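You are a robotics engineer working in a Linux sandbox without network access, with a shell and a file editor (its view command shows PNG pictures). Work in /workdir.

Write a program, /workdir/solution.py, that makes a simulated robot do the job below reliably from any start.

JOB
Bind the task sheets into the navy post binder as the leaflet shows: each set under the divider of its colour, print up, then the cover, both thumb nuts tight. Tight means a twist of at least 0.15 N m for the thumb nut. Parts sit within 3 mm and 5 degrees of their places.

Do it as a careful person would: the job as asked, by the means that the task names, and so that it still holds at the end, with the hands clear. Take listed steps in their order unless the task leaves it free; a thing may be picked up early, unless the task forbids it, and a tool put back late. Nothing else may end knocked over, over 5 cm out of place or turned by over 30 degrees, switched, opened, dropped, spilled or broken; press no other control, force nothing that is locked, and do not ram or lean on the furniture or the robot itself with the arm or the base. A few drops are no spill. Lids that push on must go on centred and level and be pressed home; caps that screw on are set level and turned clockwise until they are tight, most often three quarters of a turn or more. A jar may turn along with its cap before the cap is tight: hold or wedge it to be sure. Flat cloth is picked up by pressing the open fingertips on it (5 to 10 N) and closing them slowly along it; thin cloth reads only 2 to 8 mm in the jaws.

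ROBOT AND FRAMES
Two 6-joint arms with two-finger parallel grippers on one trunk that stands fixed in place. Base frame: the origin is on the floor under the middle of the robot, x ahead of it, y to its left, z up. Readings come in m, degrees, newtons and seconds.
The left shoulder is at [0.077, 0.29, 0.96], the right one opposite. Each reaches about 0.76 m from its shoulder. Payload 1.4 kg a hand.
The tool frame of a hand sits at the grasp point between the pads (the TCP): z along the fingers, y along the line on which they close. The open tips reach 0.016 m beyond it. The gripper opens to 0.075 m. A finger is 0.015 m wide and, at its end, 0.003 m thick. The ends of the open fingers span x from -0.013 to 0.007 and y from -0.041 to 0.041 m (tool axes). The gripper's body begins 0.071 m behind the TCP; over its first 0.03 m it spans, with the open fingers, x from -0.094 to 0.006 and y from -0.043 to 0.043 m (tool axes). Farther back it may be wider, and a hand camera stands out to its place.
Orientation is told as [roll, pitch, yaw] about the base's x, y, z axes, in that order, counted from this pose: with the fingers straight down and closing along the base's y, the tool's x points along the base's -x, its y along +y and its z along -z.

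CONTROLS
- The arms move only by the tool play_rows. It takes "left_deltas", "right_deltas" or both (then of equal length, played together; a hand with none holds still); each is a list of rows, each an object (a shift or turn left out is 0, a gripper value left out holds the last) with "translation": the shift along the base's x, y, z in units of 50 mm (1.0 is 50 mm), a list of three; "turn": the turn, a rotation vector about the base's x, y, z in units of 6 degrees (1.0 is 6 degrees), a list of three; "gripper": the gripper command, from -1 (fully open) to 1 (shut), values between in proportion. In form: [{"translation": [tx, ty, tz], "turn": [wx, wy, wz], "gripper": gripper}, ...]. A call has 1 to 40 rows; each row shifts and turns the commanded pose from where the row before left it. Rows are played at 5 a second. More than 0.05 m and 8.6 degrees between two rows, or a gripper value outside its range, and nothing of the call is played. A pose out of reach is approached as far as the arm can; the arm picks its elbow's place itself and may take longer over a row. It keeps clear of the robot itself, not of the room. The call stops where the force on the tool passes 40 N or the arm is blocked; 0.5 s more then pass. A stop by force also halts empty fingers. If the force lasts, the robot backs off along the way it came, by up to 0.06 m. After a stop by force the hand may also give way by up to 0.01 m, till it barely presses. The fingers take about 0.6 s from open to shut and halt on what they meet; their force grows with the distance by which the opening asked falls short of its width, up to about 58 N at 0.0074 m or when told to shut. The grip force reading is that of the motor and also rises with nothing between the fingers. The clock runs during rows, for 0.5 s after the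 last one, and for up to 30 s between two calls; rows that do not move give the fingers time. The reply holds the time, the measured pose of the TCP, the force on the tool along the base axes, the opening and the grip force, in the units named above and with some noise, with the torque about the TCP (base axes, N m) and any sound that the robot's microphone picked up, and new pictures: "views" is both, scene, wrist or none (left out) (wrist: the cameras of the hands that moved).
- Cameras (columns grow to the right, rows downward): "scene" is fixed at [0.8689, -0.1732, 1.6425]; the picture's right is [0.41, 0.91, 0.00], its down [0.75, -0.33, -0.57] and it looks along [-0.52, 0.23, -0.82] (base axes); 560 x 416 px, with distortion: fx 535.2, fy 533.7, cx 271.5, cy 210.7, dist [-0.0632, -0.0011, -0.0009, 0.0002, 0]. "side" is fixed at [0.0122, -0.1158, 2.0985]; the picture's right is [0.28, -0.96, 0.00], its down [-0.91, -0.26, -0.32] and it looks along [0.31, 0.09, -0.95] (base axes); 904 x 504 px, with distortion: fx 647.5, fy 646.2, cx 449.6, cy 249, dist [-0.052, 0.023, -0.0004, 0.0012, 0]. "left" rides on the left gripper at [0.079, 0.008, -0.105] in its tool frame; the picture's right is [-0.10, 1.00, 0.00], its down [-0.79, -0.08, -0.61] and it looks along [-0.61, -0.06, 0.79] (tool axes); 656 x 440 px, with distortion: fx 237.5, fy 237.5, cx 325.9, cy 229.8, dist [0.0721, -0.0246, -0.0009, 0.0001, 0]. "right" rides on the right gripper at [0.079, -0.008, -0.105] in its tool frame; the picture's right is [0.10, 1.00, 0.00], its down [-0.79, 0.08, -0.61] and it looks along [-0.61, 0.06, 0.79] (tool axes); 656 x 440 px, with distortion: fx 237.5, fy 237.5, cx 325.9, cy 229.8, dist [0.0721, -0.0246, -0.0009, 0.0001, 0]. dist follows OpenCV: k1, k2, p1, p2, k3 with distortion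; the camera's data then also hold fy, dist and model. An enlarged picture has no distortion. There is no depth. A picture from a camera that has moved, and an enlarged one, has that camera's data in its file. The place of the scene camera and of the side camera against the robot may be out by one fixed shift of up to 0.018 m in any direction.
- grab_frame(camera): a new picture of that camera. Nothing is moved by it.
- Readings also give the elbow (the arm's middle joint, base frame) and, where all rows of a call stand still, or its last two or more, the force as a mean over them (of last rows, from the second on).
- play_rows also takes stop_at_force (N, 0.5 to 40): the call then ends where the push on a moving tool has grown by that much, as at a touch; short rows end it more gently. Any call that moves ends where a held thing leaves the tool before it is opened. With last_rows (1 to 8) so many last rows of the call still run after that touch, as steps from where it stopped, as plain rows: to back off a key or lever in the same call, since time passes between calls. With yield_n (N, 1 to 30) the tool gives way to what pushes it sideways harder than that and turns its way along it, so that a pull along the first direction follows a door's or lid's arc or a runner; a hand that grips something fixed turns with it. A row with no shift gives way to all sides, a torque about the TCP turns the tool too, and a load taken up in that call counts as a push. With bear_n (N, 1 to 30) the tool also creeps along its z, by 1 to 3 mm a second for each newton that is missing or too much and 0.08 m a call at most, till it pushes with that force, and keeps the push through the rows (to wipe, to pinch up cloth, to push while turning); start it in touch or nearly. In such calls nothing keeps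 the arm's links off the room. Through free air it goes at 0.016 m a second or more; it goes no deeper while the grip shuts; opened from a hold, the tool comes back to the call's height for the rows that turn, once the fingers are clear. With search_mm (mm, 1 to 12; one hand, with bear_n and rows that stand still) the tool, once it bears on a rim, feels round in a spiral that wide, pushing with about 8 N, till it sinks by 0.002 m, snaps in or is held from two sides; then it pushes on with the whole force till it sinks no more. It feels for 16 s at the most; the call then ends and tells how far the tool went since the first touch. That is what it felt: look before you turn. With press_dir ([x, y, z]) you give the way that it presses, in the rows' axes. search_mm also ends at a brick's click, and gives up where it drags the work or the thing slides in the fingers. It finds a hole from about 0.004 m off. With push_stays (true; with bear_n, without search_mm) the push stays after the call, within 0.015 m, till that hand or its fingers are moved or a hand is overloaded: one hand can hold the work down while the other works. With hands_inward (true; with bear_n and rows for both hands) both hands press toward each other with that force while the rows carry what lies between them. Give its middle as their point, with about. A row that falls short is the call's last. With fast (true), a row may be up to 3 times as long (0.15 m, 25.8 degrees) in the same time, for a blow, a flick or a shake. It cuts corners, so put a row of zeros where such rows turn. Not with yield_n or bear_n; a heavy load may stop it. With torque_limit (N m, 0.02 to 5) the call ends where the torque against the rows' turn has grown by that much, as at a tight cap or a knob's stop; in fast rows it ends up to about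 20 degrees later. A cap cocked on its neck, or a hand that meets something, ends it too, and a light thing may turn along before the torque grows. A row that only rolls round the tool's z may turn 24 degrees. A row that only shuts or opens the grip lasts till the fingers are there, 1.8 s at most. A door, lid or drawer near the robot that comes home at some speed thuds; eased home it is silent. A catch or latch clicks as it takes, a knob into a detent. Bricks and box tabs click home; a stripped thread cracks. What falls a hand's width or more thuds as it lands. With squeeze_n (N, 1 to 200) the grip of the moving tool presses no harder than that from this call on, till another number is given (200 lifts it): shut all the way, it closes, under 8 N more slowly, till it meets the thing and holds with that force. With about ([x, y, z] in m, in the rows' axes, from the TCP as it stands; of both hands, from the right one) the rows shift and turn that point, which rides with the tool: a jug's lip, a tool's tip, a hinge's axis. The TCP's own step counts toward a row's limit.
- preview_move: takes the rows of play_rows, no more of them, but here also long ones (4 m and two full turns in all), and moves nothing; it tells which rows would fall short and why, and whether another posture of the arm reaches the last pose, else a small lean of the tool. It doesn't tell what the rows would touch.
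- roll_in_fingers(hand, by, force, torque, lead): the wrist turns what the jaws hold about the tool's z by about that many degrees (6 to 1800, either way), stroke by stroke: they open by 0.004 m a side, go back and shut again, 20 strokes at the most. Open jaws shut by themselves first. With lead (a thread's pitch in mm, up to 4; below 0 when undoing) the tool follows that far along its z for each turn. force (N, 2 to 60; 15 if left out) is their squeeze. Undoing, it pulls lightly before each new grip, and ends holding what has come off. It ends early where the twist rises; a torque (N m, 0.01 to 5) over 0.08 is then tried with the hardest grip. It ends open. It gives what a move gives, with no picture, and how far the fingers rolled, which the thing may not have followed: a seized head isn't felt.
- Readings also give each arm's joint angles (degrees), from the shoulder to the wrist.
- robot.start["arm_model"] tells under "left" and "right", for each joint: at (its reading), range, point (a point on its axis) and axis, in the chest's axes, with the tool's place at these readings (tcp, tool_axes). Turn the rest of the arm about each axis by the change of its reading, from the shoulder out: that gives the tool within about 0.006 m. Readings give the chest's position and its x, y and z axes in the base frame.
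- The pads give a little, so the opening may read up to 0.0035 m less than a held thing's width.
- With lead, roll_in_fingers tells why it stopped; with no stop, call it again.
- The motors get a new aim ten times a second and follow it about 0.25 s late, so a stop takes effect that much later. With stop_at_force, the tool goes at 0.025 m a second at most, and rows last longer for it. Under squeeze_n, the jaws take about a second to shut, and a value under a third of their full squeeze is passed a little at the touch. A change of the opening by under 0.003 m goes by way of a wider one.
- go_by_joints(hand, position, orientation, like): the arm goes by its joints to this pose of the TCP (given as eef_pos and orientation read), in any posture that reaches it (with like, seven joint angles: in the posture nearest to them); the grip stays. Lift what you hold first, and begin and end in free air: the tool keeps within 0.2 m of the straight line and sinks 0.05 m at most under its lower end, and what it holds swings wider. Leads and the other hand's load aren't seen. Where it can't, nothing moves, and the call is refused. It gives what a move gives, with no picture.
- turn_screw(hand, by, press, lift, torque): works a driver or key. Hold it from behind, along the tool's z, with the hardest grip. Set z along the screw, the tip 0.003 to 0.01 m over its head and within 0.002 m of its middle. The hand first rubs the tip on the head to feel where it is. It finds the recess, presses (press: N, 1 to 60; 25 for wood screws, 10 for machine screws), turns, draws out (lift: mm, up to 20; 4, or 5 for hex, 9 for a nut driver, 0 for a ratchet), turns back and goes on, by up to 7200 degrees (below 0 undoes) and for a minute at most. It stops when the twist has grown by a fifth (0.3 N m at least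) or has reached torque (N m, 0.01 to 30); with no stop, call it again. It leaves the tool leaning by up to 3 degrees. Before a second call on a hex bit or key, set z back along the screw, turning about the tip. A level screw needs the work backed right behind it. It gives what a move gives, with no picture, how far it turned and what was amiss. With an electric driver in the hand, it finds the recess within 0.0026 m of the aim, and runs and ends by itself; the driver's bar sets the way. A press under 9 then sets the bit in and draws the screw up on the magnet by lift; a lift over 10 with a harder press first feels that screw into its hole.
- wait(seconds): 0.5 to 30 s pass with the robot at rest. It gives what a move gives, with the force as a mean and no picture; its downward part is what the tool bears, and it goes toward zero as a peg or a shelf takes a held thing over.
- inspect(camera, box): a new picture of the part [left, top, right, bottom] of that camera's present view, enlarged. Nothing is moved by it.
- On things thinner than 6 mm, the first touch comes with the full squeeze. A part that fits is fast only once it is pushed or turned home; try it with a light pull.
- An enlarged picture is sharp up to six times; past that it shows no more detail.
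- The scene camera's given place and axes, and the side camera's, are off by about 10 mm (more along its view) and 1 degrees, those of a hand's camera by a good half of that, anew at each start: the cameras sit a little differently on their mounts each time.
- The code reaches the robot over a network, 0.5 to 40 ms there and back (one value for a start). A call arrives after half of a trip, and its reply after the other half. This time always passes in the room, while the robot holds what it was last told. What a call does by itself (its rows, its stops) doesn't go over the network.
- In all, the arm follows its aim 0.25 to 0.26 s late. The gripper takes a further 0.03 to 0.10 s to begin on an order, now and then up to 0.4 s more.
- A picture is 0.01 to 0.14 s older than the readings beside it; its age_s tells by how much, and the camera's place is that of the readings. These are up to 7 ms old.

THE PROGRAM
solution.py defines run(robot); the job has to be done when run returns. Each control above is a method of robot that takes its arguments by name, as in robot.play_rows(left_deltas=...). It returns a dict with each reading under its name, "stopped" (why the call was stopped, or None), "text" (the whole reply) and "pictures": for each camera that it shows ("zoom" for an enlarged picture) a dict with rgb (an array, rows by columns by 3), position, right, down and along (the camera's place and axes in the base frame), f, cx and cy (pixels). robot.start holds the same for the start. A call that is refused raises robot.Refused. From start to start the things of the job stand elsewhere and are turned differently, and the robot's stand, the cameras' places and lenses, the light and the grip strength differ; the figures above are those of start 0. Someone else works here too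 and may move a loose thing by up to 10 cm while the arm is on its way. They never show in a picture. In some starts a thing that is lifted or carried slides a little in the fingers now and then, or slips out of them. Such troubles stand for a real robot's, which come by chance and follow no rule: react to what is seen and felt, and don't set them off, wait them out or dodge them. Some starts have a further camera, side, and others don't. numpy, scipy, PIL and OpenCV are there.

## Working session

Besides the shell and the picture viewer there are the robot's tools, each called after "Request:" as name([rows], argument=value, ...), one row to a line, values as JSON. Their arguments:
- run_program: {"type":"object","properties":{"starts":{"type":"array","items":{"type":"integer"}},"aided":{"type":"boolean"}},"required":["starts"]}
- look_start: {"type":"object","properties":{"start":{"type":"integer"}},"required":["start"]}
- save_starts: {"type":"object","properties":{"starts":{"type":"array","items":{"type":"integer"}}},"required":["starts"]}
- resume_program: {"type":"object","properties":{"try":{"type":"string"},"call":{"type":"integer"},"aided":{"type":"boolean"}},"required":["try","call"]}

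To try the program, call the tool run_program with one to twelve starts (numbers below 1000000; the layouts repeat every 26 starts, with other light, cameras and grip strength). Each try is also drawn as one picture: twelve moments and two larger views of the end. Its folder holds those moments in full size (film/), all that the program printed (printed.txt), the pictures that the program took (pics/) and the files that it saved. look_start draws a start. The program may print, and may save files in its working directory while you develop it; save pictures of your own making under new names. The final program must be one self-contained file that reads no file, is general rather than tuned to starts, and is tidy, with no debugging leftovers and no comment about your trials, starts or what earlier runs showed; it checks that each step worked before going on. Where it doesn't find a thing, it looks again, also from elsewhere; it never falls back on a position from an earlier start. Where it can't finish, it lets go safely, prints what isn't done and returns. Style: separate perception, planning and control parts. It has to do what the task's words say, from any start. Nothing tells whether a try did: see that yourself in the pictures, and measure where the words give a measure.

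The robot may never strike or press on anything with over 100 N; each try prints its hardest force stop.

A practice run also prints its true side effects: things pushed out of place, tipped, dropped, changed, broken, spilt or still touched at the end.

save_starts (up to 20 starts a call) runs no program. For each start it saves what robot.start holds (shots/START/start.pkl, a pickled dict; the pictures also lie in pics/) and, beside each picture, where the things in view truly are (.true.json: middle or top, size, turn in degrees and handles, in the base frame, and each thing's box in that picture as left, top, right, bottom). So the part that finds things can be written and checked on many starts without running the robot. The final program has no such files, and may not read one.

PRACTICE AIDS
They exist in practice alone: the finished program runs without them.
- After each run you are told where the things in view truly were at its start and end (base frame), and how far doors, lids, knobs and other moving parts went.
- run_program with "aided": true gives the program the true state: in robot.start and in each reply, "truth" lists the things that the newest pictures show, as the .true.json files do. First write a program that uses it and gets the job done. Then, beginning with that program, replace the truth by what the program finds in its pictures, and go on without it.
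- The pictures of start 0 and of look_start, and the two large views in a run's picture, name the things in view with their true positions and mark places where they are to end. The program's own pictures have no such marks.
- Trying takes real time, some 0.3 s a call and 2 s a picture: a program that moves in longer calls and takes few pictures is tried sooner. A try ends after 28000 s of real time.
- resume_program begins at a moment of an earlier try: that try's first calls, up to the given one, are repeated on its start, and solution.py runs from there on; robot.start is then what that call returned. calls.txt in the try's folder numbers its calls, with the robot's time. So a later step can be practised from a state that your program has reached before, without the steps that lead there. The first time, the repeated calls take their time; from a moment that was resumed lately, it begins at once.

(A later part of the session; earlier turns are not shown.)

Request:
run_program(starts=[196,197,198,199,200,201,202,203,204,205,206,207])

```text
start 196: the program ran to its end; ended at 921 s after 609 calls; force stops 0; side effects: none; picture: runs/044_start196/film.png
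truly, at the start (base frame, m): navy post binder middle [0.433, 0.225, 0.767], turned -176.0 degrees; yellow task sheet set middle [0.415, -0.198, 0.83], turned -94.0 degrees; yellow divider middle [0.408, -0.289, 0.837], turned 86.0 degrees; pink task sheet set middle [0.411, -0.26, 0.83], turned -94.0 degrees; pink divider middle [0.423, -0.104, 0.837], turned 86.0 degrees; blue task sheet set middle [0.42, -0.136, 0.83], turned -94.0 degrees; blue divider middle [0.413, -0.227, 0.837], turned 86.0 degrees; navy binder cover middle [0.418, -0.167, 0.841], turned -94.0 degrees; thumb nut middle [0.366, 0.027, 0.757], turned 175.0 degrees; thumb nut middle [0.466, 0.06, 0.757], turned -177.0 degrees; binder leaflet middle [0.669, 0.104, 0.883], turned -89.0 degrees; desk sorter middle [0.417, -0.175, 0.776], turned -94.0 degrees; highlighter cap middle [0.559, -0.411, 0.759], turned 178.0 degrees; highlighter middle [0.562, -0.363, 0.759], turned 177.0 degrees; marker pen cap middle [0.604, -0.401, 0.759], turned 2.0 degrees
truly, at the end (base frame, m): navy post binder middle [0.395, 0.452, 0.767], turned -102.0 degrees; yellow task sheet set middle [0.396, 0.456, 0.756], turned -102.0 degrees; yellow divider middle [0.394, 0.45, 0.759], turned -102.0 degrees; pink task sheet set middle [0.396, 0.456, 0.763], turned -102.0 degrees; pink divider middle [0.395, 0.45, 0.766], turned -102.0 degrees; blue task sheet set middle [0.396, 0.456, 0.769], turned -102.0 degrees; blue divider middle [0.395, 0.45, 0.772], turned -102.0 degrees; navy binder cover middle [0.396, 0.452, 0.775], turned -102.0 degrees; thumb nut middle [0.449, 0.509, 0.783], turned -131.0 degrees; thumb nut middle [0.371, 0.526, 0.783], turned -114.0 degrees; highlighter cap middle [0.559, -0.411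, 0.759], turned 178.0 degrees; highlighter middle [0.562, -0.363, 0.759], turned 177.0 degrees; desk sorter middle [0.417, -0.175, 0.776], turned -94.0 degrees; marker pen cap middle [0.604, -0.401, 0.759], turned 2.0 degrees; marker pen middle [0.602, -0.353, 0.759], turned 3.0 degrees; glue stick cap middle [0.59, -0.19, 0.831], turned -90.0 degrees
truly, parts that move: stapler arm turns from 0 (shut) to 9 (open) degrees: -0 at the start, -0 to -0 on the way, -0 at the end
Trying again: the yellow divider does not go onto the posts.
Trying again: the pink task sheet set does not go onto the posts.
Trying again: the blue task sheet set does not go onto the posts.
The binder is complete.
calls 609 clock 920.5

start 197: the program ran to its end; ended at 891 s after 526 calls; force stops 0; side effects: none; picture: runs/044_start197/film.png
truly, at the start (base frame, m): navy post binder middle [0.47, 0.106, 0.767], turned -106.0 degrees; yellow task sheet set middle [0.47, -0.223, 0.83], turned -90.0 degrees; yellow divider middle [0.47, -0.315, 0.837], turned 90.0 degrees; pink task sheet set middle [0.47, -0.285, 0.83], turned -90.0 degrees; pink divider middle [0.47, -0.129, 0.837], turned 90.0 degrees; blue task sheet set middle [0.47, -0.161, 0.83], turned -90.0 degrees; blue divider middle [0.47, -0.253, 0.837], turned 90.0 degrees; navy binder cover middle [0.47, -0.192, 0.841], turned -90.0 degrees; thumb nut middle [0.447, -0.38, 0.757], turned -134.0 degrees; thumb nut middle [0.421, -0.044, 0.757], turned 28.0 degrees; desk sorter middle [0.47, -0.2, 0.776], turned -90.0 degrees
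truly, at the end (base frame, m): navy post binder middle [0.47, 0.366, 0.767], turned -108.0 degrees; yellow task sheet set middle [0.471, 0.371, 0.756], turned -108.0 degrees; yellow divider middle [0.469, 0.364, 0.759], turned -108.0 degrees; pink task sheet set middle [0.471, 0.371, 0.763], turned -108.0 degrees; pink divider middle [0.469, 0.364, 0.766], turned -108.0 degrees; navy binder cover middle [0.47, 0.366, 0.775], turned -108.0 degrees; thumb nut middle [0.453, 0.442, 0.783], turned -105.0 degrees; thumb nut middle [0.529, 0.417, 0.783], turned 100.0 degrees; desk sorter middle [0.47, -0.2, 0.776], turned -90.0 degrees; highlighter cap middle [0.609, -0.461, 0.759], turned 178.0 degrees; highlighter middle [0.612, -0.413, 0.759], turned 177.0 degrees
truly, parts that move: stapler arm turns from 0 (shut) to 9 (open) degrees: -0 at the start, -0 to -0 on the way, -0 at the end
The binder is complete.
calls 526 clock 891.0

start 198: the program ran to its end; ended at 866 s after 525 calls; force stops 0; side effects: none; picture: runs/044_start198/film.png
truly, at the start (base frame, m): navy post binder middle [0.508, 0.15, 0.767], turned -166.0 degrees; yellow task sheet set middle [0.47, -0.223, 0.83], turned -90.0 degrees; yellow divider middle [0.47, -0.315, 0.837], turned 90.0 degrees; pink task sheet set middle [0.47, -0.285, 0.83], turned -90.0 degrees; pink divider middle [0.47, -0.129, 0.837], turned 90.0 degrees; blue task sheet set middle [0.47, -0.161, 0.83], turned -90.0 degrees; blue divider middle [0.47, -0.253, 0.837], turned 90.0 degrees; navy binder cover middle [0.47, -0.192, 0.841], turned -90.0 degrees; thumb nut middle [0.498, -0.027, 0.757], turned -5.0 degrees; thumb nut middle [0.354, 0.028, 0.757], turned -162.0 degrees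; desk sorter middle [0.47, -0.2, 0.776], turned -90.0 degrees; binder leaflet middle [0.73, 0.055, 0.883], turned -90.0 degrees
truly, at the end (base frame, m): navy post binder middle [0.471, 0.392, 0.767], turned -113.0 degrees; yellow task sheet set middle [0.472, 0.396, 0.756], turned -114.0 degrees; yellow divider middle [0.469, 0.39, 0.759], turned -114.0 degrees; pink task sheet set middle [0.472, 0.396, 0.763], turned -114.0 degrees; pink divider middle [0.47, 0.39, 0.766], turned -114.0 degrees; blue task sheet set middle [0.473, 0.396, 0.769], turned -114.0 degrees; blue divider middle [0.47, 0.39, 0.772], turned -114.0 degrees; navy binder cover middle [0.471, 0.391, 0.775], turned -114.0 degrees; thumb nut middle [0.461, 0.469, 0.783], turned 78.0 degrees; thumb nut middle [0.535, 0.437, 0.783], turned -109.0 degrees; desk sorter middle [0.47, -0.2, 0.776], turned -90.0 degrees; highlighter cap middle [0.609, -0.461, 0.759], turned 178.0 degrees; highlighter middle [0.612, -0.413, 0.759], turned 177.0 degrees; glue stick cap middle [0.64, -0.24, 0.831], turned -90.0 degrees
truly, parts that move: stapler arm turns from 0 (shut) to 9 (open) degrees: -0 at the start, -0 to -0 on the way, -0 at the end
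The binder is complete.
calls 525 clock 866.5

start 199: the program ran to its end; ended at 867 s after 500 calls; force stops 0; side effects: none; picture: runs/044_start199/film.png
truly, at the start (base frame, m): navy post binder middle [0.455, 0.327, 0.767], turned 163.0 degrees; yellow task sheet set middle [0.47, -0.073, 0.83], turned -90.0 degrees; yellow divider middle [0.47, -0.165, 0.837], turned 90.0 degrees; pink task sheet set middle [0.47, -0.135, 0.83], turned -90.0 degrees; pink divider middle [0.47, 0.021, 0.837], turned 90.0 degrees; blue task sheet set middle [0.47, -0.011, 0.83], turned -90.0 degrees; blue divider middle [0.47, -0.103, 0.837], turned 90.0 degrees; navy binder cover middle [0.47, -0.042, 0.841], turned -90.0 degrees; thumb nut middle [0.515, 0.128, 0.757], turned -142.0 degrees; thumb nut middle [0.371, 0.123, 0.757], turned 133.0 degrees; desk sorter middle [0.47, -0.05, 0.776], turned -90.0 degrees; highlighter cap middle [0.609, -0.311, 0.759], turned 178.0 degrees; highlighter middle [0.612, -0.263, 0.759], turned 177.0 degrees; marker pen cap middle [0.654, -0.301, 0.759], turned 2.0 degrees
truly, at the end (base frame, m): navy post binder middle [0.435, 0.407, 0.767], turned -95.0 degrees; yellow task sheet set middle [0.434, 0.412, 0.756], turned -95.0 degrees; yellow divider middle [0.434, 0.405, 0.759], turned -95.0 degrees; pink task sheet set middle [0.434, 0.412, 0.763], turned -95.0 degrees; pink divider middle [0.434, 0.405, 0.766], turned -95.0 degrees; blue task sheet set middle [0.434, 0.412, 0.769], turned -95.0 degrees; blue divider middle [0.434, 0.405, 0.772], turned -95.0 degrees; navy binder cover middle [0.434, 0.407, 0.775], turned -95.0 degrees; thumb nut middle [0.401, 0.477, 0.783], turned -91.0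 degrees; thumb nut middle [0.48, 0.47, 0.783], turned -167.0 degrees; highlighter cap middle [0.609, -0.311, 0.759], turned 178.0 degrees
truly, parts that move: stapler arm turns from 0 (shut) to 9 (open) degrees: -0 at the start, -0 to -0 on the way, -0 at the end
The binder is complete.
calls 500 clock 866.5

start 200: the program ran to its end; ended at 900 s after 565 calls; force stops 0; side effects: none; picture: runs/044_start200/film.png
truly, at the start (base frame, m): navy post binder middle [0.489, 0.169, 0.767], turned 13.0 degrees; yellow task sheet set middle [0.47, -0.173, 0.83], turned -88.0 degrees; yellow divider middle [0.47, -0.265, 0.837], turned 90.0 degrees; pink task sheet set middle [0.47, -0.235, 0.83], turned -88.0 degrees; pink divider middle [0.47, -0.079, 0.837], turned 90.0 degrees; blue task sheet set middle [0.47, -0.111, 0.83], turned -88.0 degrees; blue divider middle [0.47, -0.203, 0.837], turned 90.0 degrees; navy binder cover middle [0.47, -0.142, 0.841], turned -88.0 degrees; thumb nut middle [0.564, -0.006, 0.759], turned -31.0 degrees; thumb nut middle [0.418, -0.322, 0.757], turned -140.0 degrees; desk sorter middle [0.47, -0.15, 0.776], turned -90.0 degrees; binder leaflet middle [0.721, 0.11, 0.883], turned -91.0 degrees; highlighter cap middle [0.609, -0.411, 0.759], turned 178.0 degrees
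truly, at the end (base frame, m): navy post binder middle [0.478, 0.372, 0.767], turned -88.0 degrees; yellow task sheet set middle [0.477, 0.376, 0.756], turned -88.0 degrees; yellow divider middle [0.477, 0.369, 0.759], turned -88.0 degrees; pink task sheet set middle [0.477, 0.376, 0.763], turned -88.0 degrees; pink divider middle [0.477, 0.369, 0.766], turned -88.0 degrees; navy binder cover middle [0.477, 0.371, 0.775], turned -88.0 degrees; thumb nut middle [0.515, 0.44, 0.783], turned -32.0 degrees; thumb nut middle [0.435, 0.437, 0.783], turned 8.0 degrees; highlighter cap middle [0.609, -0.411, 0.759], turned 178.0 degrees; desk sorter middle [0.47, -0.15, 0.776], turned -90.0 degrees; highlighter middle [0.612, -0.363, 0.759], turned 177.0 degrees; marker pen cap middle [0.654, -0.401, 0.759], turned 2.0 degrees; marker pen middle [0.652, -0.353, 0.759], turned 3.0 degrees; glue stick cap middle [0.64, -0.19, 0.831], turned -90.0 degrees
truly, parts that move: stapler arm turns from 0 (shut) to 9 (open) degrees: -0 at the start, -0 to -0 on the way, -0 at the end
The binder is complete.
calls 565 clock 900.2

start 201: the program ran to its end; ended at 982 s after 577 calls; force stops 0; side effects: none; picture: runs/044_start201/film.png
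truly, at the start (base frame, m): navy post binder middle [0.446, 0.17, 0.767], turned 175.0 degrees; yellow task sheet set middle [0.47, -0.173, 0.83], turned -84.0 degrees; yellow divider middle [0.47, -0.265, 0.837], turned 90.0 degrees; pink task sheet set middle [0.47, -0.235, 0.83], turned -84.0 degrees; pink divider middle [0.47, -0.079, 0.837], turned 90.0 degrees; blue task sheet set middle [0.47, -0.111, 0.83], turned -84.0 degrees; blue divider middle [0.47, -0.203, 0.837], turned 90.0 degrees; navy binder cover middle [0.47, -0.142, 0.841], turned -85.0 degrees; thumb nut middle [0.565, -0.005, 0.758], turned -140.0 degrees; thumb nut middle [0.395, -0.331, 0.757], turned 23.0 degrees; desk sorter middle [0.47, -0.15, 0.776], turned -90.0 degrees; highlighter cap middle [0.609, -0.411, 0.759], turned 178.0 degrees; highlighter middle [0.612, -0.363, 0.759], turned 177.0 degrees
truly, at the end (base frame, m): navy post binder middle [0.461, 0.366, 0.767], turned -114.0 degrees; yellow task sheet set middle [0.463, 0.371, 0.756], turned -114.0 degrees; yellow divider middle [0.46, 0.365, 0.759], turned -114.0 degrees; pink task sheet set middle [0.463, 0.372, 0.763], turned -114.0 degrees; pink divider middle [0.46, 0.365, 0.766], turned -114.0 degrees; navy binder cover middle [0.461, 0.366, 0.775], turned -114.0 degrees; thumb nut middle [0.525, 0.412, 0.783], turned -15.0 degrees; thumb nut middle [0.451, 0.444, 0.783], turned 68.0 degrees; highlighter cap middle [0.609, -0.411, 0.759], turned 178.0 degrees; desk sorter middle [0.47, -0.15, 0.776], turned -90.0 degrees; highlighter middle [0.612, -0.363, 0.759], turned 177.0 degrees
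truly, parts that move: stapler arm turns from 0 (shut) to 9 (open) degrees: -0 at the start, -0 to -0 on the way, -0 at the end
The binder is complete.
calls 577 clock 981.5

start 202: the program ran to its end; ended at 858 s after 515 calls; force stops 0; side effects: none; picture: runs/044_start202/film.png
truly, at the start (base frame, m): navy post binder middle [0.477, 0.313, 0.767], turned -85.0 degrees; yellow task sheet set middle [0.454, -0.039, 0.83], turned -75.0 degrees; yellow divider middle [0.45, -0.131, 0.837], turned 87.0 degrees; pink task sheet set middle [0.451, -0.101, 0.83], turned -75.0 degrees; pink divider middle [0.458, 0.055, 0.837], turned 87.0 degrees; blue task sheet set middle [0.457, 0.022, 0.83], turned -75.0 degrees; blue divider middle [0.453, -0.069, 0.837], turned 87.0 degrees; navy binder cover middle [0.455, -0.008, 0.841], turned -76.0 degrees; thumb nut middle [0.563, 0.091, 0.763], turned 106.0 degrees; thumb nut middle [0.453, 0.177, 0.757], turned 116.0 degrees; desk sorter middle [0.455, -0.016, 0.776], turned -93.0 degrees; binder leaflet middle [0.713, 0.262, 0.883], turned -91.0 degrees; glue stick cap middle [0.64, -0.04, 0.831], turned -90.0 degrees; highlighter cap middle [0.61, -0.261, 0.759], turned 178.0 degrees; glue stick middle [0.64, -0.04, 0.793], turned -90.0 degrees; highlighter middle [0.612, -0.213, 0.759], turned 177.0 degrees
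truly, at the end (base frame, m): navy post binder middle [0.444, 0.39, 0.767], turned -111.0 degrees; yellow task sheet set middle [0.446, 0.395, 0.756], turned -111.0 degrees; yellow divider middle [0.443, 0.388, 0.759], turned -111.0 degrees; pink task sheet set middle [0.446, 0.395, 0.763], turned -111.0 degrees; pink divider middle [0.443, 0.388, 0.766], turned -111.0 degrees; blue task sheet set middle [0.446, 0.394, 0.769], turned -111.0 degrees; blue divider middle [0.443, 0.388, 0.772], turned -111.0 degrees; navy binder cover middle [0.444, 0.39, 0.775], turned -111.0 degrees; thumb nut middle [0.431, 0.467, 0.783], turned -179.0 degrees; thumb nut middle [0.506, 0.438, 0.783], turned 174.0 degrees
truly, parts that move: stapler arm turns from 0 (shut) to 9 (open) degrees: -0 at the start, -0 to -0 on the way, -0 at the end
The binder is complete.
calls 515 clock 858.4

start 203: the program ran to its end; ended at 1102 s after 593 calls; force stops 0; side effects: none; picture: runs/044_start203/film.png
truly, at the start (base frame, m): navy post binder middle [0.471, 0.121, 0.767], turned -56.0 degrees; yellow task sheet set middle [0.47, -0.223, 0.83], turned -96.0 degrees; yellow divider middle [0.47, -0.315, 0.837], turned 90.0 degrees; pink task sheet set middle [0.47, -0.285, 0.83], turned -96.0 degrees; pink divider middle [0.47, -0.129, 0.837], turned 90.0 degrees; blue task sheet set middle [0.47, -0.161, 0.83], turned -96.0 degrees; blue divider middle [0.47, -0.253, 0.837], turned 90.0 degrees; navy binder cover middle [0.47, -0.192, 0.841], turned -95.0 degrees; thumb nut middle [0.442, -0.414, 0.757], turned 56.0 degrees; thumb nut middle [0.361, -0.056, 0.758], turned -74.0 degrees; desk sorter middle [0.47, -0.2, 0.776], turned -90.0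 degrees; glue stick cap middle [0.64, -0.24, 0.831], turned -90.0 degrees; glue stick middle [0.64, -0.24, 0.793], turned -90.0 degrees; highlighter middle [0.612, -0.413, 0.759], turned 177.0 degrees; highlighter cap middle [0.609, -0.461, 0.759], turned 178.0 degrees; marker pen middle [0.652, -0.403, 0.759], turned 3.0 degrees
truly, at the end (base frame, m): navy post binder middle [0.479, 0.296, 0.767], turned -74.0 degrees; yellow task sheet set middle [0.477, 0.3, 0.756], turned -74.0 degrees; yellow divider middle [0.479, 0.294, 0.759], turned -74.0 degrees; pink task sheet set middle [0.477, 0.301, 0.763], turned -74.0 degrees; pink divider middle [0.479, 0.294, 0.766], turned -75.0 degrees; navy binder cover middle [0.479, 0.296, 0.775], turned -74.0 degrees; thumb nut middle [0.438, -0.378, 0.757], turned 117.0 degrees; thumb nut middle [0.5, 0.372, 0.783], turned 49.0 degrees; desk sorter middle [0.47, -0.2, 0.776], turned -90.0 degrees; highlighter cap middle [0.609, -0.461, 0.759], turned 178.0 degrees; highlighter middle [0.612, -0.413, 0.759], turned 177.0 degrees; glue stick cap middle [0.64, -0.24, 0.831], turned -90.0 degrees; marker pen middle [0.652, -0.403, 0.759], turned 3.0 degrees; marker pen cap middle [0.654, -0.451, 0.759], turned 2.0 degrees
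truly, parts that move: stapler arm turns from 0 (shut) to 9 (open) degrees: -0 at the start, -0 to -0 on the way, -0 at the end
Trying again: the thumb nut 2 slipped out of the fingers.
Trying again: no loose thumb nut is to be found within reach.
Trying again: no loose thumb nut is to be found within reach.
Trying again: no loose thumb nut is to be found within reach.
Trying again: no loose thumb nut is to be found within reach.
Stopped: no loose thumb nut is to be found within reach.
Not done: the nut of post 1 is not tight.
calls 593 clock 1101.9

start 204: the program ran to its end; ended at 831 s after 501 calls; force stops 0; side effects: none; picture: runs/044_start204/film.png
truly, at the start (base frame, m): navy post binder middle [0.407, 0.129, 0.767], turned -96.0 degrees; yellow task sheet set middle [0.441, -0.149, 0.83], turned -76.0 degrees; yellow divider middle [0.438, -0.241, 0.837], turned 89.0 degrees; pink task sheet set middle [0.439, -0.211, 0.83], turned -76.0 degrees; pink divider middle [0.443, -0.055, 0.837], turned 89.0 degrees; blue task sheet set middle [0.442, -0.087, 0.83], turned -76.0 degrees; blue divider middle [0.44, -0.179, 0.837], turned 89.0 degrees; navy binder cover middle [0.442, -0.118, 0.841], turned -77.0 degrees; thumb nut middle [0.305, -0.078, 0.757], turned -54.0 degrees; thumb nut middle [0.531, -0.022, 0.763], turned -85.0 degrees; desk sorter middle [0.441, -0.126, 0.776], turned -91.0 degrees; binder leaflet middle [0.667, 0.119, 0.883], turned -91.0 degrees; highlighter cap middle [0.559, -0.411, 0.759], turned 178.0 degrees; highlighter middle [0.562, -0.363, 0.759], turned 177.0 degrees; glue stick cap middle [0.59, -0.19, 0.831], turned -90.0 degrees; marker pen cap middle [0.604, -0.401, 0.759], turned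 2.0 degrees
truly, at the end (base frame, m): navy post binder middle [0.416, 0.395, 0.767], turned -97.0 degrees; yellow task sheet set middle [0.416, 0.399, 0.756], turned -97.0 degrees; yellow divider middle [0.415, 0.392, 0.759], turned -97.0 degrees; pink task sheet set middle [0.416, 0.399, 0.763], turned -97.0 degrees; pink divider middle [0.415, 0.392, 0.766], turned -97.0 degrees; blue task sheet set middle [0.416, 0.399, 0.769], turned -97.0 degrees; blue divider middle [0.415, 0.392, 0.772], turned -97.0 degrees; navy binder cover middle [0.415, 0.394, 0.775], turned -97.0 degrees; thumb nut middle [0.464, 0.456, 0.783], turned -46.0 degrees; thumb nut middle [0.385, 0.466, 0.783], turned -35.0 degrees; highlighter cap middle [0.559, -0.411, 0.759], turned 178.0 degrees; highlighter middle [0.562, -0.363, 0.759], turned 177.0 degrees; marker pen cap middle [0.604, -0.401, 0.759], turned 2.0 degrees; marker pen middle [0.602, -0.353, 0.759], turned 3.0 degrees; glue stick cap middle [0.59, -0.19, 0.831], turned -90.0 degrees; desk sorter middle [0.441, -0.126, 0.776], turned -91.0 degrees
truly, parts that move: stapler arm turns from 0 (shut) to 9 (open) degrees: -0 at the start, -0 to -0 on the way, -0 at the end
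The binder is complete.
calls 501 clock 831.1

start 205: the program ran to its end; ended at 823 s after 493 calls; force stops 0; side effects: none; picture: runs/044_start205/film.png
truly, at the start (base frame, m): navy post binder middle [0.418, 0.257, 0.767], turned -65.0 degrees; yellow task sheet set middle [0.409, -0.092, 0.83], turned -88.0 degrees; yellow divider middle [0.413, -0.184, 0.837], turned 92.0 degrees; pink task sheet set middle [0.412, -0.154, 0.83], turned -88.0 degrees; pink divider middle [0.406, 0.002, 0.837], turned 92.0 degrees; blue task sheet set middle [0.407, -0.03, 0.83], turned -88.0 degrees; blue divider middle [0.41, -0.122, 0.837], turned 92.0 degrees; navy binder cover middle [0.408, -0.061, 0.841], turned -88.0 degrees; thumb nut middle [0.496, 0.102, 0.757], turned 3.0 degrees; thumb nut middle [0.321, 0.07, 0.76], turned -22.0 degrees; desk sorter middle [0.408, -0.069, 0.776], turned -88.0 degrees; highlighter cap middle [0.559, -0.311, 0.759], turned 178.0 degrees; highlighter middle [0.562, -0.263, 0.759], turned 177.0 degrees; binder leaflet middle [0.68, 0.205, 0.883], turned -90.0 degrees; glue stick cap middle [0.59, -0.09, 0.831], turned -90.0 degrees; marker pen cap middle [0.604, -0.301, 0.759], turned 2.0 degrees
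truly, at the end (base frame, m): navy post binder middle [0.429, 0.381, 0.767], turned -106.0 degrees; yellow task sheet set middle [0.43, 0.385, 0.756], turned -106.0 degrees; yellow divider middle [0.428, 0.379, 0.759], turned -106.0 degrees; pink task sheet set middle [0.43, 0.386, 0.763], turned -106.0 degrees; pink divider middle [0.428, 0.379, 0.766], turned -106.0 degrees; blue task sheet set middle [0.43, 0.385, 0.769], turned -106.0 degrees; blue divider middle [0.428, 0.379, 0.772], turned -106.0 degrees; navy binder cover middle [0.428, 0.381, 0.775], turned -106.0 degrees; thumb nut middle [0.409, 0.456, 0.783], turned 60.0 degrees; thumb nut middle [0.486, 0.434, 0.783], turned 120.0 degrees; highlighter cap middle [0.559, -0.311, 0.759], turned 178.0 degrees; highlighter middle [0.562, -0.263, 0.759], turned 177.0 degrees; marker pen cap middle [0.604, -0.301, 0.759], turned 2.0 degrees
truly, parts that move: stapler arm turns from 0 (shut) to 9 (open) degrees: -0 at the start, -0 to -0 on the way, -0 at the end
The binder is complete.
calls 493 clock 823.1

start 206: the program ran to its end; ended at 1167 s after 709 calls; force stops 0; side effects: none; picture: runs/044_start206/film.png
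truly, at the start (base frame, m): navy post binder middle [0.427, 0.241, 0.767], turned -124.0 degrees; yellow task sheet set middle [0.447, -0.118, 0.83], turned -98.0 degrees; yellow divider middle [0.443, -0.21, 0.837], turned 88.0 degrees; pink task sheet set middle [0.444, -0.18, 0.83], turned -98.0 degrees; pink divider middle [0.45, -0.024, 0.837], turned 88.0 degrees; blue task sheet set middle [0.449, -0.056, 0.83], turned -98.0 degrees; blue divider middle [0.445, -0.148, 0.837], turned 88.0 degrees; navy binder cover middle [0.448, -0.087, 0.841], turned -97.0 degrees; thumb nut middle [0.34, 0.019, 0.76], turned -153.0 degrees; thumb nut middle [0.496, -0.284, 0.757], turned -73.0 degrees; desk sorter middle [0.447, -0.095, 0.776], turned -92.0 degrees; binder leaflet middle [0.68, 0.155, 0.883], turned -90.0 degrees; highlighter cap middle [0.559, -0.361, 0.759], turned 178.0 degrees; glue stick cap middle [0.59, -0.14, 0.831], turned -90.0 degrees; highlighter middle [0.562, -0.313, 0.759], turned 177.0 degrees; glue stick middle [0.59, -0.14, 0.793], turned -90.0 degrees
truly, at the end (base frame, m): navy post binder middle [0.429, 0.391, 0.767], turned -106.0 degrees; yellow task sheet set middle [0.431, 0.396, 0.756], turned -106.0 degrees; yellow divider middle [0.427, 0.389, 0.759], turned -106.0 degrees; pink task sheet set middle [0.43, 0.395, 0.763], turned -106.0 degrees; pink divider middle [0.428, 0.389, 0.766], turned -106.0 degrees; navy binder cover middle [0.428, 0.391, 0.775], turned -106.0 degrees; thumb nut middle [0.408, 0.466, 0.783], turned 74.0 degrees; thumb nut middle [0.485, 0.445, 0.783], turned 103.0 degrees; highlighter cap middle [0.559, -0.361, 0.759], turned 178.0 degrees; highlighter middle [0.562, -0.313, 0.759], turned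 177.0 degrees; marker pen cap middle [0.604, -0.351, 0.759], turned 2.0 degrees; marker pen middle [0.602, -0.303, 0.759], turned 3.0 degrees; desk sorter middle [0.447, -0.095, 0.776], turned -92.0 degrees
truly, parts that move: stapler arm turns from 0 (shut) to 9 (open) degrees: -0 at the start, -0 to -0 on the way, -0 at the end
Trying again: the yellow task sheet set slipped out of the fingers.
Trying again: the fingertip missed the hole of the yellow task sheet set.
Trying again: the fingertip missed the hole of the yellow task sheet set.
Trying again: the yellow task sheet set is not where it was.
Trying again: the pink task sheet set does not go onto the posts.
Trying again: the blue task sheet set slipped out of the fingers.
The binder is complete.
calls 709 clock 1166.6

start 207: the program ran to its end; ended at 1117 s after 650 calls; force stops 0; side effects: none; picture: runs/044_start207/film.png
truly, at the start (base frame, m): navy post binder middle [0.377, 0.227, 0.767], turned -94.0 degrees; yellow task sheet set middle [0.383, -0.047, 0.83], turned -86.0 degrees; yellow divider middle [0.39, -0.139, 0.837], turned 94.0 degrees; pink task sheet set middle [0.388, -0.109, 0.83], turned -86.0 degrees; pink divider middle [0.377, 0.047, 0.837], turned 94.0 degrees; blue task sheet set middle [0.379, 0.015, 0.83], turned -86.0 degrees; blue divider middle [0.385, -0.077, 0.837], turned 94.0 degrees; navy binder cover middle [0.381, -0.016, 0.841], turned -86.0 degrees; thumb nut middle [0.244, 0.089, 0.757], turned 158.0 degrees; thumb nut middle [0.363, -0.226, 0.757], turned -176.0 degrees; highlighter cap middle [0.51, -0.311, 0.759], turned 178.0 degrees; highlighter middle [0.512, -0.263, 0.759], turned 177.0 degrees; marker pen cap middle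 [0.554, -0.301, 0.759], turned 2.0 degrees; binder leaflet middle [0.63, 0.205, 0.883], turned -90.0 degrees; desk sorter middle [0.382, -0.024, 0.776], turned -86.0 degrees; marker pen middle [0.552, -0.253, 0.759], turned 3.0 degrees
truly, at the end (base frame, m): navy post binder middle [0.385, 0.416, 0.767], turned -101.0 degrees; yellow task sheet set middle [0.385, 0.421, 0.756], turned -101.0 degrees; yellow divider middle [0.383, 0.414, 0.759], turned -101.0 degrees; pink task sheet set middle [0.386, 0.422, 0.763], turned -102.0 degrees; pink divider middle [0.383, 0.414, 0.766], turned -101.0 degrees; blue task sheet set middle [0.386, 0.421, 0.769], turned -101.0 degrees; blue divider middle [0.385, 0.415, 0.772], turned -101.0 degrees; navy binder cover middle [0.385, 0.416, 0.775], turned -101.0 degrees; thumb nut middle [0.437, 0.474, 0.783], turned -6.0 degrees; thumb nut middle [0.358, 0.49, 0.783], turned -44.0 degrees; highlighter cap middle [0.51, -0.311, 0.759], turned 178.0 degrees; highlighter middle [0.512, -0.263, 0.759], turned 177.0 degrees; marker pen cap middle [0.554, -0.301, 0.759], turned 2.0 degrees; marker pen middle [0.552, -0.253, 0.759], turned 3.0 degrees
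Trying again: the yellow divider does not go onto the posts.
Trying again: the blue task sheet set slipped out of the fingers.
Trying again: the blue task sheet set slipped out of the fingers.
The binder is complete.
calls 650 clock 1116.7
```

```bash
cd /workdir/dev; awk '/> fasten 0/{f=1} f' ../runs/044_start203/log.txt | cut -c1-170 | head -110
```

```text
 376  598.8  > fasten 0
 376  598.8   > fetch_nut
 376  598.8    > find_nut
 376  598.8     > nut_places
 376  598.8      = <generator object Job.nut_places at 0x7f1e26845e80> 
 379  604.8     > look_at right [0.436, -0.406, 0.759]
 380  608.4      = True 
 381  608.4     m138 right sorter: True 1.00 1.00 163 d [ 1.4 -1.7 -4.2 -0.3 -0.1  0.2]
 382  608.4     found thumb nut 2 [ 445.2 -417.4  755.4] tilt 0
 382  608.4     = ('thumb nut 2', 'right', '.') 
 382  608.4    > pick_nut right thumb nut 2 .
 386  616.1     m139 right thumb nut 2: True 0.98 0.98 196 d [ 2.2 -2.5  1.5  0.  -0.1 -0.2]
 389  617.8     m140 right thumb nut 2: True 0.95 0.91 216 d [ 0.6  1.7 -0.4  0.1  0.   0.2]
 390  619.2     > shut 0.019 0.026
 391  620.1      = True right 22.8 F 3
 392  621.7     = True 
 394  621.7    m141 right thumb nut 2: True 0.97 0.94 116 d [-1.4  0.3  0.5 -0.2  0.3 -0. ]
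 394  621.7    > set_down_nut right
 395  626.5     STOP play_rows stopped in row 9 (right hand): the held thing left the tool; the commanded pose is now the measured one
 395  626.5     ! the thumb nut 2 slipped out of the fingers
 395  626.5    ! the thumb nut 2 slipped out of the fingers
 395  626.5   ! the thumb nut 2 slipped out of the fingers
 395  626.5  PRINT Trying again: the thumb nut 2 slipped out of the fingers.
 395  626.5  > back_off
 397  629.3  snap fasten
 397  629.3  > fasten 0
 397  629.3   > fetch_nut
 397  629.3    > find_nut
 397  629.3     > nut_places
 397  629.3      = <generator object Job.nut_places at 0x7f1e26845e80> 
 397  629.3     > look_at right [0.503, -0.289, 0.847]
 398  631.9      = True 
 399  631.9     m142 right sorter: True 1.00 1.00 247 d [-0.3 -0.8 -2.  -0.1  0.2 -0. ]
 400  631.9     found thumb nut 2 [ 441.2 -382.3  753. ] tilt 180
 403  636.8     > look_at left [0.49, -0.035, 0.75]
 404  642.7      = True 
 405  642.7     m143 left sorter: True 0.95 0.95 242 d [-3.1 -1.4 -1.   0.6 -0.1  0.9]
 406  648.3     > look_at right [0.49, -0.404, 0.75]
 407  651.7      = True 
 408  651.7     m144 right sorter: True 1.00 1.00 208 d [ 0.3 -0.5 -3.2 -0.1  0.   0.1]
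 409  655.6     > look_at left [0.49, 0.145, 0.75]
 410  659.5      = True 
 411  659.5     m145 left sorter: True 0.99 0.99 173 d [-5.3 -0.6 -2.1 -0.1  0.6 -0.2]
 412  664.1     > look_at right [0.49, -0.204, 0.75]
 413  667.4      = True 
 414  667.4     m146 right sorter: True 1.00 1.00 175 d [-0.9 -0.9 -2.8  0.   0.3 -0.1]
 415  671.3     > look_at left [0.49, 0.395, 0.75]
 416  673.9      = True 
 417  673.9     m147 left sorter: False 0.00 0.00 0 d [0. 0. 0. 0. 0. 0.]
 419  673.9     > look_at left [0.49, -0.035, 0.75]
 420  681.4      = True 
 421  681.4     m148 left sorter: True 0.99 0.99 303 d [-1.4 -1.9  0.3  0.5 -0.3  0.4]
 422  687.0     > look_at right [0.49, -0.405, 0.75]
 423  690.9      = True 
 424  690.9     m149 right sorter: True 1.00 1.00 117 d [-1.9 -0.9 -0.3  0.   0.1  0.3]
 425  695.5     > look_at left [0.49, 0.145, 0.75]
 426  699.4      = True 
 427  699.4     m150 left sorter: True 0.99 0.99 217 d [-2.4 -3.5 -3.5  0.9 -0.1  0.1]
 428  703.9     > look_at right [0.49, -0.205, 0.75]
 429  709.0      = True 
 430  709.0     m151 right sorter: True 1.00 1.00 201 d [-1.4 -0.9 -2.   0.2  0.3 -0. ]
 431  714.7     > look_at left [0.49, 0.395, 0.75]
 432  717.4      = True 
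 433  717.4     m152 left sorter: False 0.95 0.94 61 d [-4.   1.9 -3.8  0.3  0.7  0.1]
 434  717.4     ! no loose thumb nut is to be found within reach
 434  717.4    ! no loose thumb nut is to be found within reach
 434  717.4   ! no loose thumb nut is to be found within reach
 434  717.4  PRINT Trying again: no loose thumb nut is to be found within reach.
 434  717.4  > back_off
 434  717.4  snap fasten
 434  717.4  > fasten 0
 434  717.4   > fetch_nut
 434  717.4    > find_nut
 434  717.4     > nut_places
 434  717.4      = <generator object Job.nut_places at 0x7f1e26845e80> 
 435  722.3     > look_at right [0.44, -0.383, 0.753]
 436  725.0      = True 
 437  725.0     m153 right sorter: True 1.00 1.00 156 d [ 1.1 -1.  -1.  -0.2 -0.1  0. ]
 438  725.0     found thumb nut 2 [ 439.6 -382.2  754.6] tilt 180
 441  729.9     > look_at left [0.49, -0.035, 0.75]
 442  736.0      = True 
 443  736.0     m154 left sorter: True 0.96 0.96 243 d [ 0.9  1.9 -1.3  0.4 -0.1  0.6]
 444  741.8     > look_at right [0.49, -0.405, 0.75]
 445  744.4      = True 
 446  744.4     m155 right sorter: True 1.00 1.00 208 d [ 1.2  1.2 -0.7  0.  -0.1  0.2]
 447  747.5     > look_at left [0.49, 0.145, 0.75]
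 448  751.4      = True 
 449  751.4     m156 left sorter: True 0.99 0.99 169 d [-3.6  1.3 -1.4 -0.   0.4 -0.1]
 450  756.0     > look_at right [0.49, -0.205, 0.75]
 451  759.4      = True 
 452  759.4     m157 right sorter: True 1.00 1.00 174 d [-0.6 -0.3 -2.   0.   0.2 -0. ]
 453  763.2     > look_at left [0.49, 0.395, 0.75]
 454  766.0      = True 
 455  766.0     m158 left sorter: False 0.00 0.00 0 d [0. 0. 0. 0. 0. 0.]
 456  766.0     > look_at left [0.49, -0.035, 0.75]
 457  771.0      = True 
 458  771.0     m159 left sorter: True 0.99 0.99 302 d [ 0.2 -0.7  1.3  0.3 -0.3  0.3]
 459  776.5     > look_at right [0.49, -0.405, 0.75]
 460  780.4      = True 
 461  780.4     m160 right sorter: True 1.00 1.00 118 d [-1.7 -0.6 -0.2  0.   0.1  0.2]
 462  784.8     > look_at left [0.49, 0.145, 0.75]
 463  788.9      = True 
 464  788.9     m161 left sorter: True 0.96 0.96 228 d [-3.7 -4.  -2.8  0.7 -0.3 -0.2]
 465  793.4     > look_at right [0.49, -0.205, 0.75]
 466  798.5      = True 
 467  798.5     m162 right sorter: True 1.00 1.00 201 d [-1.1 -1.1 -1.8  0.2  0.3 -0.2]
 468  804.3     > look_at left [0.49, 0.395, 0.75]
 469  806.9      = True 
 470  806.9     m163 left sorter: True 0.92 0.92 257 d [-6.7 -0.5 -7.7  1.4  0.3 -0.4]
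 471  806.9     ! no loose thumb nut is to be found within reach
```

```bash
cd /workdir/dev; grep -n "def nut(" -A100 src/45_eyes.py | head -135; grep -n "def nut_shape" -A32 src/30_vision.py
```

```text
143:    def nut(self, hand, name, pictures=None):
144-        pictures = pictures or self.look(hand, self.round_nut(name))
145-        return self.measure(hand, name, nut_shape, pictures, share=0.68, count=50)
146-
147-    # ----- things anywhere on the desk -----
148-
149-    def spot(self, camera, name, picture):
150-        """The sorter, the binder or a fallen sheet by its colours: scores and poses of its middle, the best first."""
151-        scene, sigmas, rounds = self.scene, spread((0.015, 0.012, 0), (0, 0, 8 * DEG)), 6
152-        if name == "sorter":
153-            paint, without = sorter_paint(scene.filing()), [sheet.name for sheet in scene.filed]
154-            poses = desk_poses(np.arange(0.28, 0.62, 0.03), np.arange(-0.4, 0.3, 0.02), np.arange(-24, 25, 12))
155-        elif name == "binder":
156-            paint, without = binder_paint(scene.bound), list(scene.screwed.values())
157-            poses = desk_poses(np.arange(0.24, 0.64, 0.04), np.arange(-0.3, 0.7, 0.04), np.arange(0, 360, 20))
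158-        else:
159-            paint, without = sheet_paint(SHEET_NAMED[name]), ["binder", "sorter"]
160-            poses = desk_poses(np.arange(scene.front + 0.03, scene.back - 0.04, 0.03), np.arange(-0.5, 0.7, 0.03),
161-                               np.arange(0, 180, 20)) + [scene.pose("sorter") @ pose for pose in poses_at_sorter()]
162-            sigmas, rounds = spread(0.014, (9 * DEG, 9 * DEG, 8 * DEG)), 24
163-        return search_paint(picture, self.place_of(camera), self.screen(camera, (name, *without)), paint,
164-                            poses, sigmas, rounds)
165-
166-    def hint(self, name):
167-        """Where the fixed cameras see the middle of the sorter, the binder or a fallen sheet, or None."""
168-        score, pose = max((self.spot(camera, name, self.look(camera)[0])[0] for camera in self.fixed),
169-                          key=lambda pair: pair[0])
170-        return pose[:3, 3] if score > (0.12 if name in SHEET_NAMED else 0.25) else None
171-
172-    def settle_on(self, hand, name, pose):
173-        """Start a thing afresh at a pose that a hand's camera has just seen roughly."""
174-        seen = inverse(self.place_of(hand)) @ pose
175-        self.belief.place(name, pose, lying(0.05, 15 * DEG))
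176-        self.belief.observe(name, f"{hand} camera", seen, np.diag(spread(0.012, 5 * DEG) ** -2.0))
177-
178-    def slots(self, hand, picture, sorter):
179-        """For each sheet's name its slot, with the full sorter at about that pose; empty if the picture won't tell."""
180-        screen = self.screen(hand, ["sorter", *SHEET_NAMED])
181-        score, slots = tell_slots(picture, screen, inverse(self.place_of(hand)) @ sorter)
182-        return slots if score > 0.25 else {}
183-
184-    def find_sorter(self, hand):
185-        """Find the sorter and, unless that is known, which sheet is in which of its slots."""
186-        pictures, scene, known = self.look(hand), self.scene, self.scene.slots
187-        score, pose = self.spot(hand, "sorter", pictures[0])[0]
188-        if not known:
189-            scene.slots = self.slots(hand, pictures[0], pose)
190-            score, pose = self.spot(hand, "sorter", pictures[0])[0]
191-        if scene.slots and score > 0.3:
192-            self.settle_on(hand, "sorter", pose)
193-            if not known:
194-                for sheet, in_sorter in scene.filing():
195-                    self.belief.place(sheet.name, in_sorter, IN_SLOT, "sorter")
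196-            if self.sorter(hand, pictures):
197-                return True
198-        scene.slots = known
199-        return False
200-
201-    def find_binder(self, hand):
202-        """Find the plate, then see at which of its two long edges the posts stand."""
203-        pictures, scene = self.look(hand), self.scene
204-        score, pose = self.spot(hand, "binder", pictures[0])[0]
205-        if score < 0.3:
206-            return False
207-        ways = []
208-        for side in (0, np.pi):
209-            self.settle_on(hand, "binder", pose @ turn(0, 0, side) @ inverse(PLATE_MIDDLE))
210-            if self.binder(hand, pictures, posts=False):
211-                zooms = self.enlarge(hand, pictures[0], self.round_posts())
212-                fits = [self.fit(hand, "binder", binder_shape(scene.bound, plate=False), zooms or pictures)]
213-                fits += [self.fit(hand, name, nut_shape, zooms or pictures) for name in scene.screwed.values()]
214-                ways.append((max(fit.strength * (fit.count > 20) for fit in fits), scene.pose("binder"), zooms))
215-        ways.sort(key=lambda way: -way[0])
216-        if not ways or ways[0][0] < max([0.5] + [way[0] + 0.2 for way in ways[1:]]):
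217-            return False
218-        self.settle_on(hand, "binder", ways[0][1])
219-        return self.binder(hand, pictures + ways[0][2])
220-
221-    def find_fallen(self, hand, sheet, last):
222-        """Find the outline of a sheet that has fallen from a given pose, then see which way round it lies."""
223-        pictures, camera = self.look(hand), self.place_of(hand)
224-        screen = self.screen(hand, [sheet.name, "binder", "sorter"])
225-        fits = [(score, fit_shape(pictures, outline_shape(sheet), inverse(camera) @ middle,
226-                                  np.diag(spread(8 * MM, 4 * DEG) ** 2), screen))
227-                for score, middle in self.spot(hand, sheet.name, pictures[0])[:5] if score > 0.1]
228-        fits = [(fit.strength + score / 2, fit) for score, fit in fits if fit.share > 0.7 and fit.count > 130]
229-        if not fits:
230-            return False
231-        middle, ways = max(fits, key=lambda pair: pair[0])[1].pose, []
232-        for side in (0, np.pi):
233-            pose = middle @ turn(0, 0, side) @ inverse(sheet.middle)
234-            zooms = self.enlarge(hand, pictures[0], move(camera @ pose, grid([-0.02, 0.02], [-0.06, 0.06], [0])))
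235-            holes = fit_shape(zooms or pictures, hole_shape(sheet), pose,
236-                              np.diag(spread(1.5 * MM, 0.5 * DEG) ** 2), screen)
237-            for way in (pose, pose @ turn(np.pi, 0, 0)):
238-                fit = fit_shape(pictures + zooms * int(holes.strength > 0.5), sheet_shape(sheet, creases=1, holes=2),
239-                                way, np.diag(spread(2 * MM, 1 * DEG) ** 2), screen)
240-                merit = ((holes.strength if holes.count > 20 else 0.75) + 2 * bool(sheet.tab) * fit.strength
241-                         + 0.4 * print_sign(pictures[0], sheet, way, screen)
242-                         + 0.05 * np.trace(inverse(last)[:3, :3] @ (camera @ way)[:3, :3]))
243-                ways.append((merit, fit))
351:def nut_shape(eye):
352-    top, waist = NUT_HEIGHT / 2, NUT_HEIGHT / 2 - NUT_WHEEL
353-    near, far = (top, waist) if eye[2] > 0 else (waist, top)
354-    steep = abs(unit(eye)[2])
355-    edges = Edges().add_circle(np.array([0, 0, near]), NUT_FACE, "steel", weight=2, count=48,
356-                               keep=lambda radial: (radial @ eye < 0) | (steep > 0.45))
357-    if steep > 0.3:
358-        edges.add_circle(np.array([0, 0, np.sign(eye[2]) * top]), NUT_BORE, hole=True, weight=2, count=24)
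359-    if eye[2] <= 0:
360-        edges.add_circle(np.array([0, 0, -top]), NUT_HUB, count=24)
361-    if steep > 0.55:
362-        return edges.add_cylinder(np.zeros(3), NUT_FACE, far, near, eye, weight=0.6), []
363-    edges.add_cylinder(np.zeros(3), NUT_HUB, -top, waist, eye)
364-    half = NUT_FACE * np.array([np.cos(15 * DEG), np.sin(15 * DEG)])
365-    slab = np.r_[-half, waist + 0.5 * MM], np.r_[half, top - 0.5 * MM]
366-    wheel = [(turn(0, 0, angle * DEG), slab) for angle in range(0, 180, 30)]
367-    return edges.add_cylinder(np.zeros(3), NUT_FACE, far, near, eye, "steel", weight=1.5), wheel
368-
369-
370-def sorter_shape(filing):
371-    def shape(eye):
372-        edges = Edges().add_box(SORTER_BASE, eye, "grey", creases=0)
373-        for sheet, pose in filing:
374-            for box in sheet.boxes:
375-                edges.add_box(box, eye, sheet.colour, pose)
376-        boxes = [(pose, box) for sheet, pose in filing for box in sheet.boxes]
377-        return edges, boxes + [(np.eye(4), SORTER_WALLS), (np.eye(4), SORTER_BASE)]
378-    return shape
379-
380-
```

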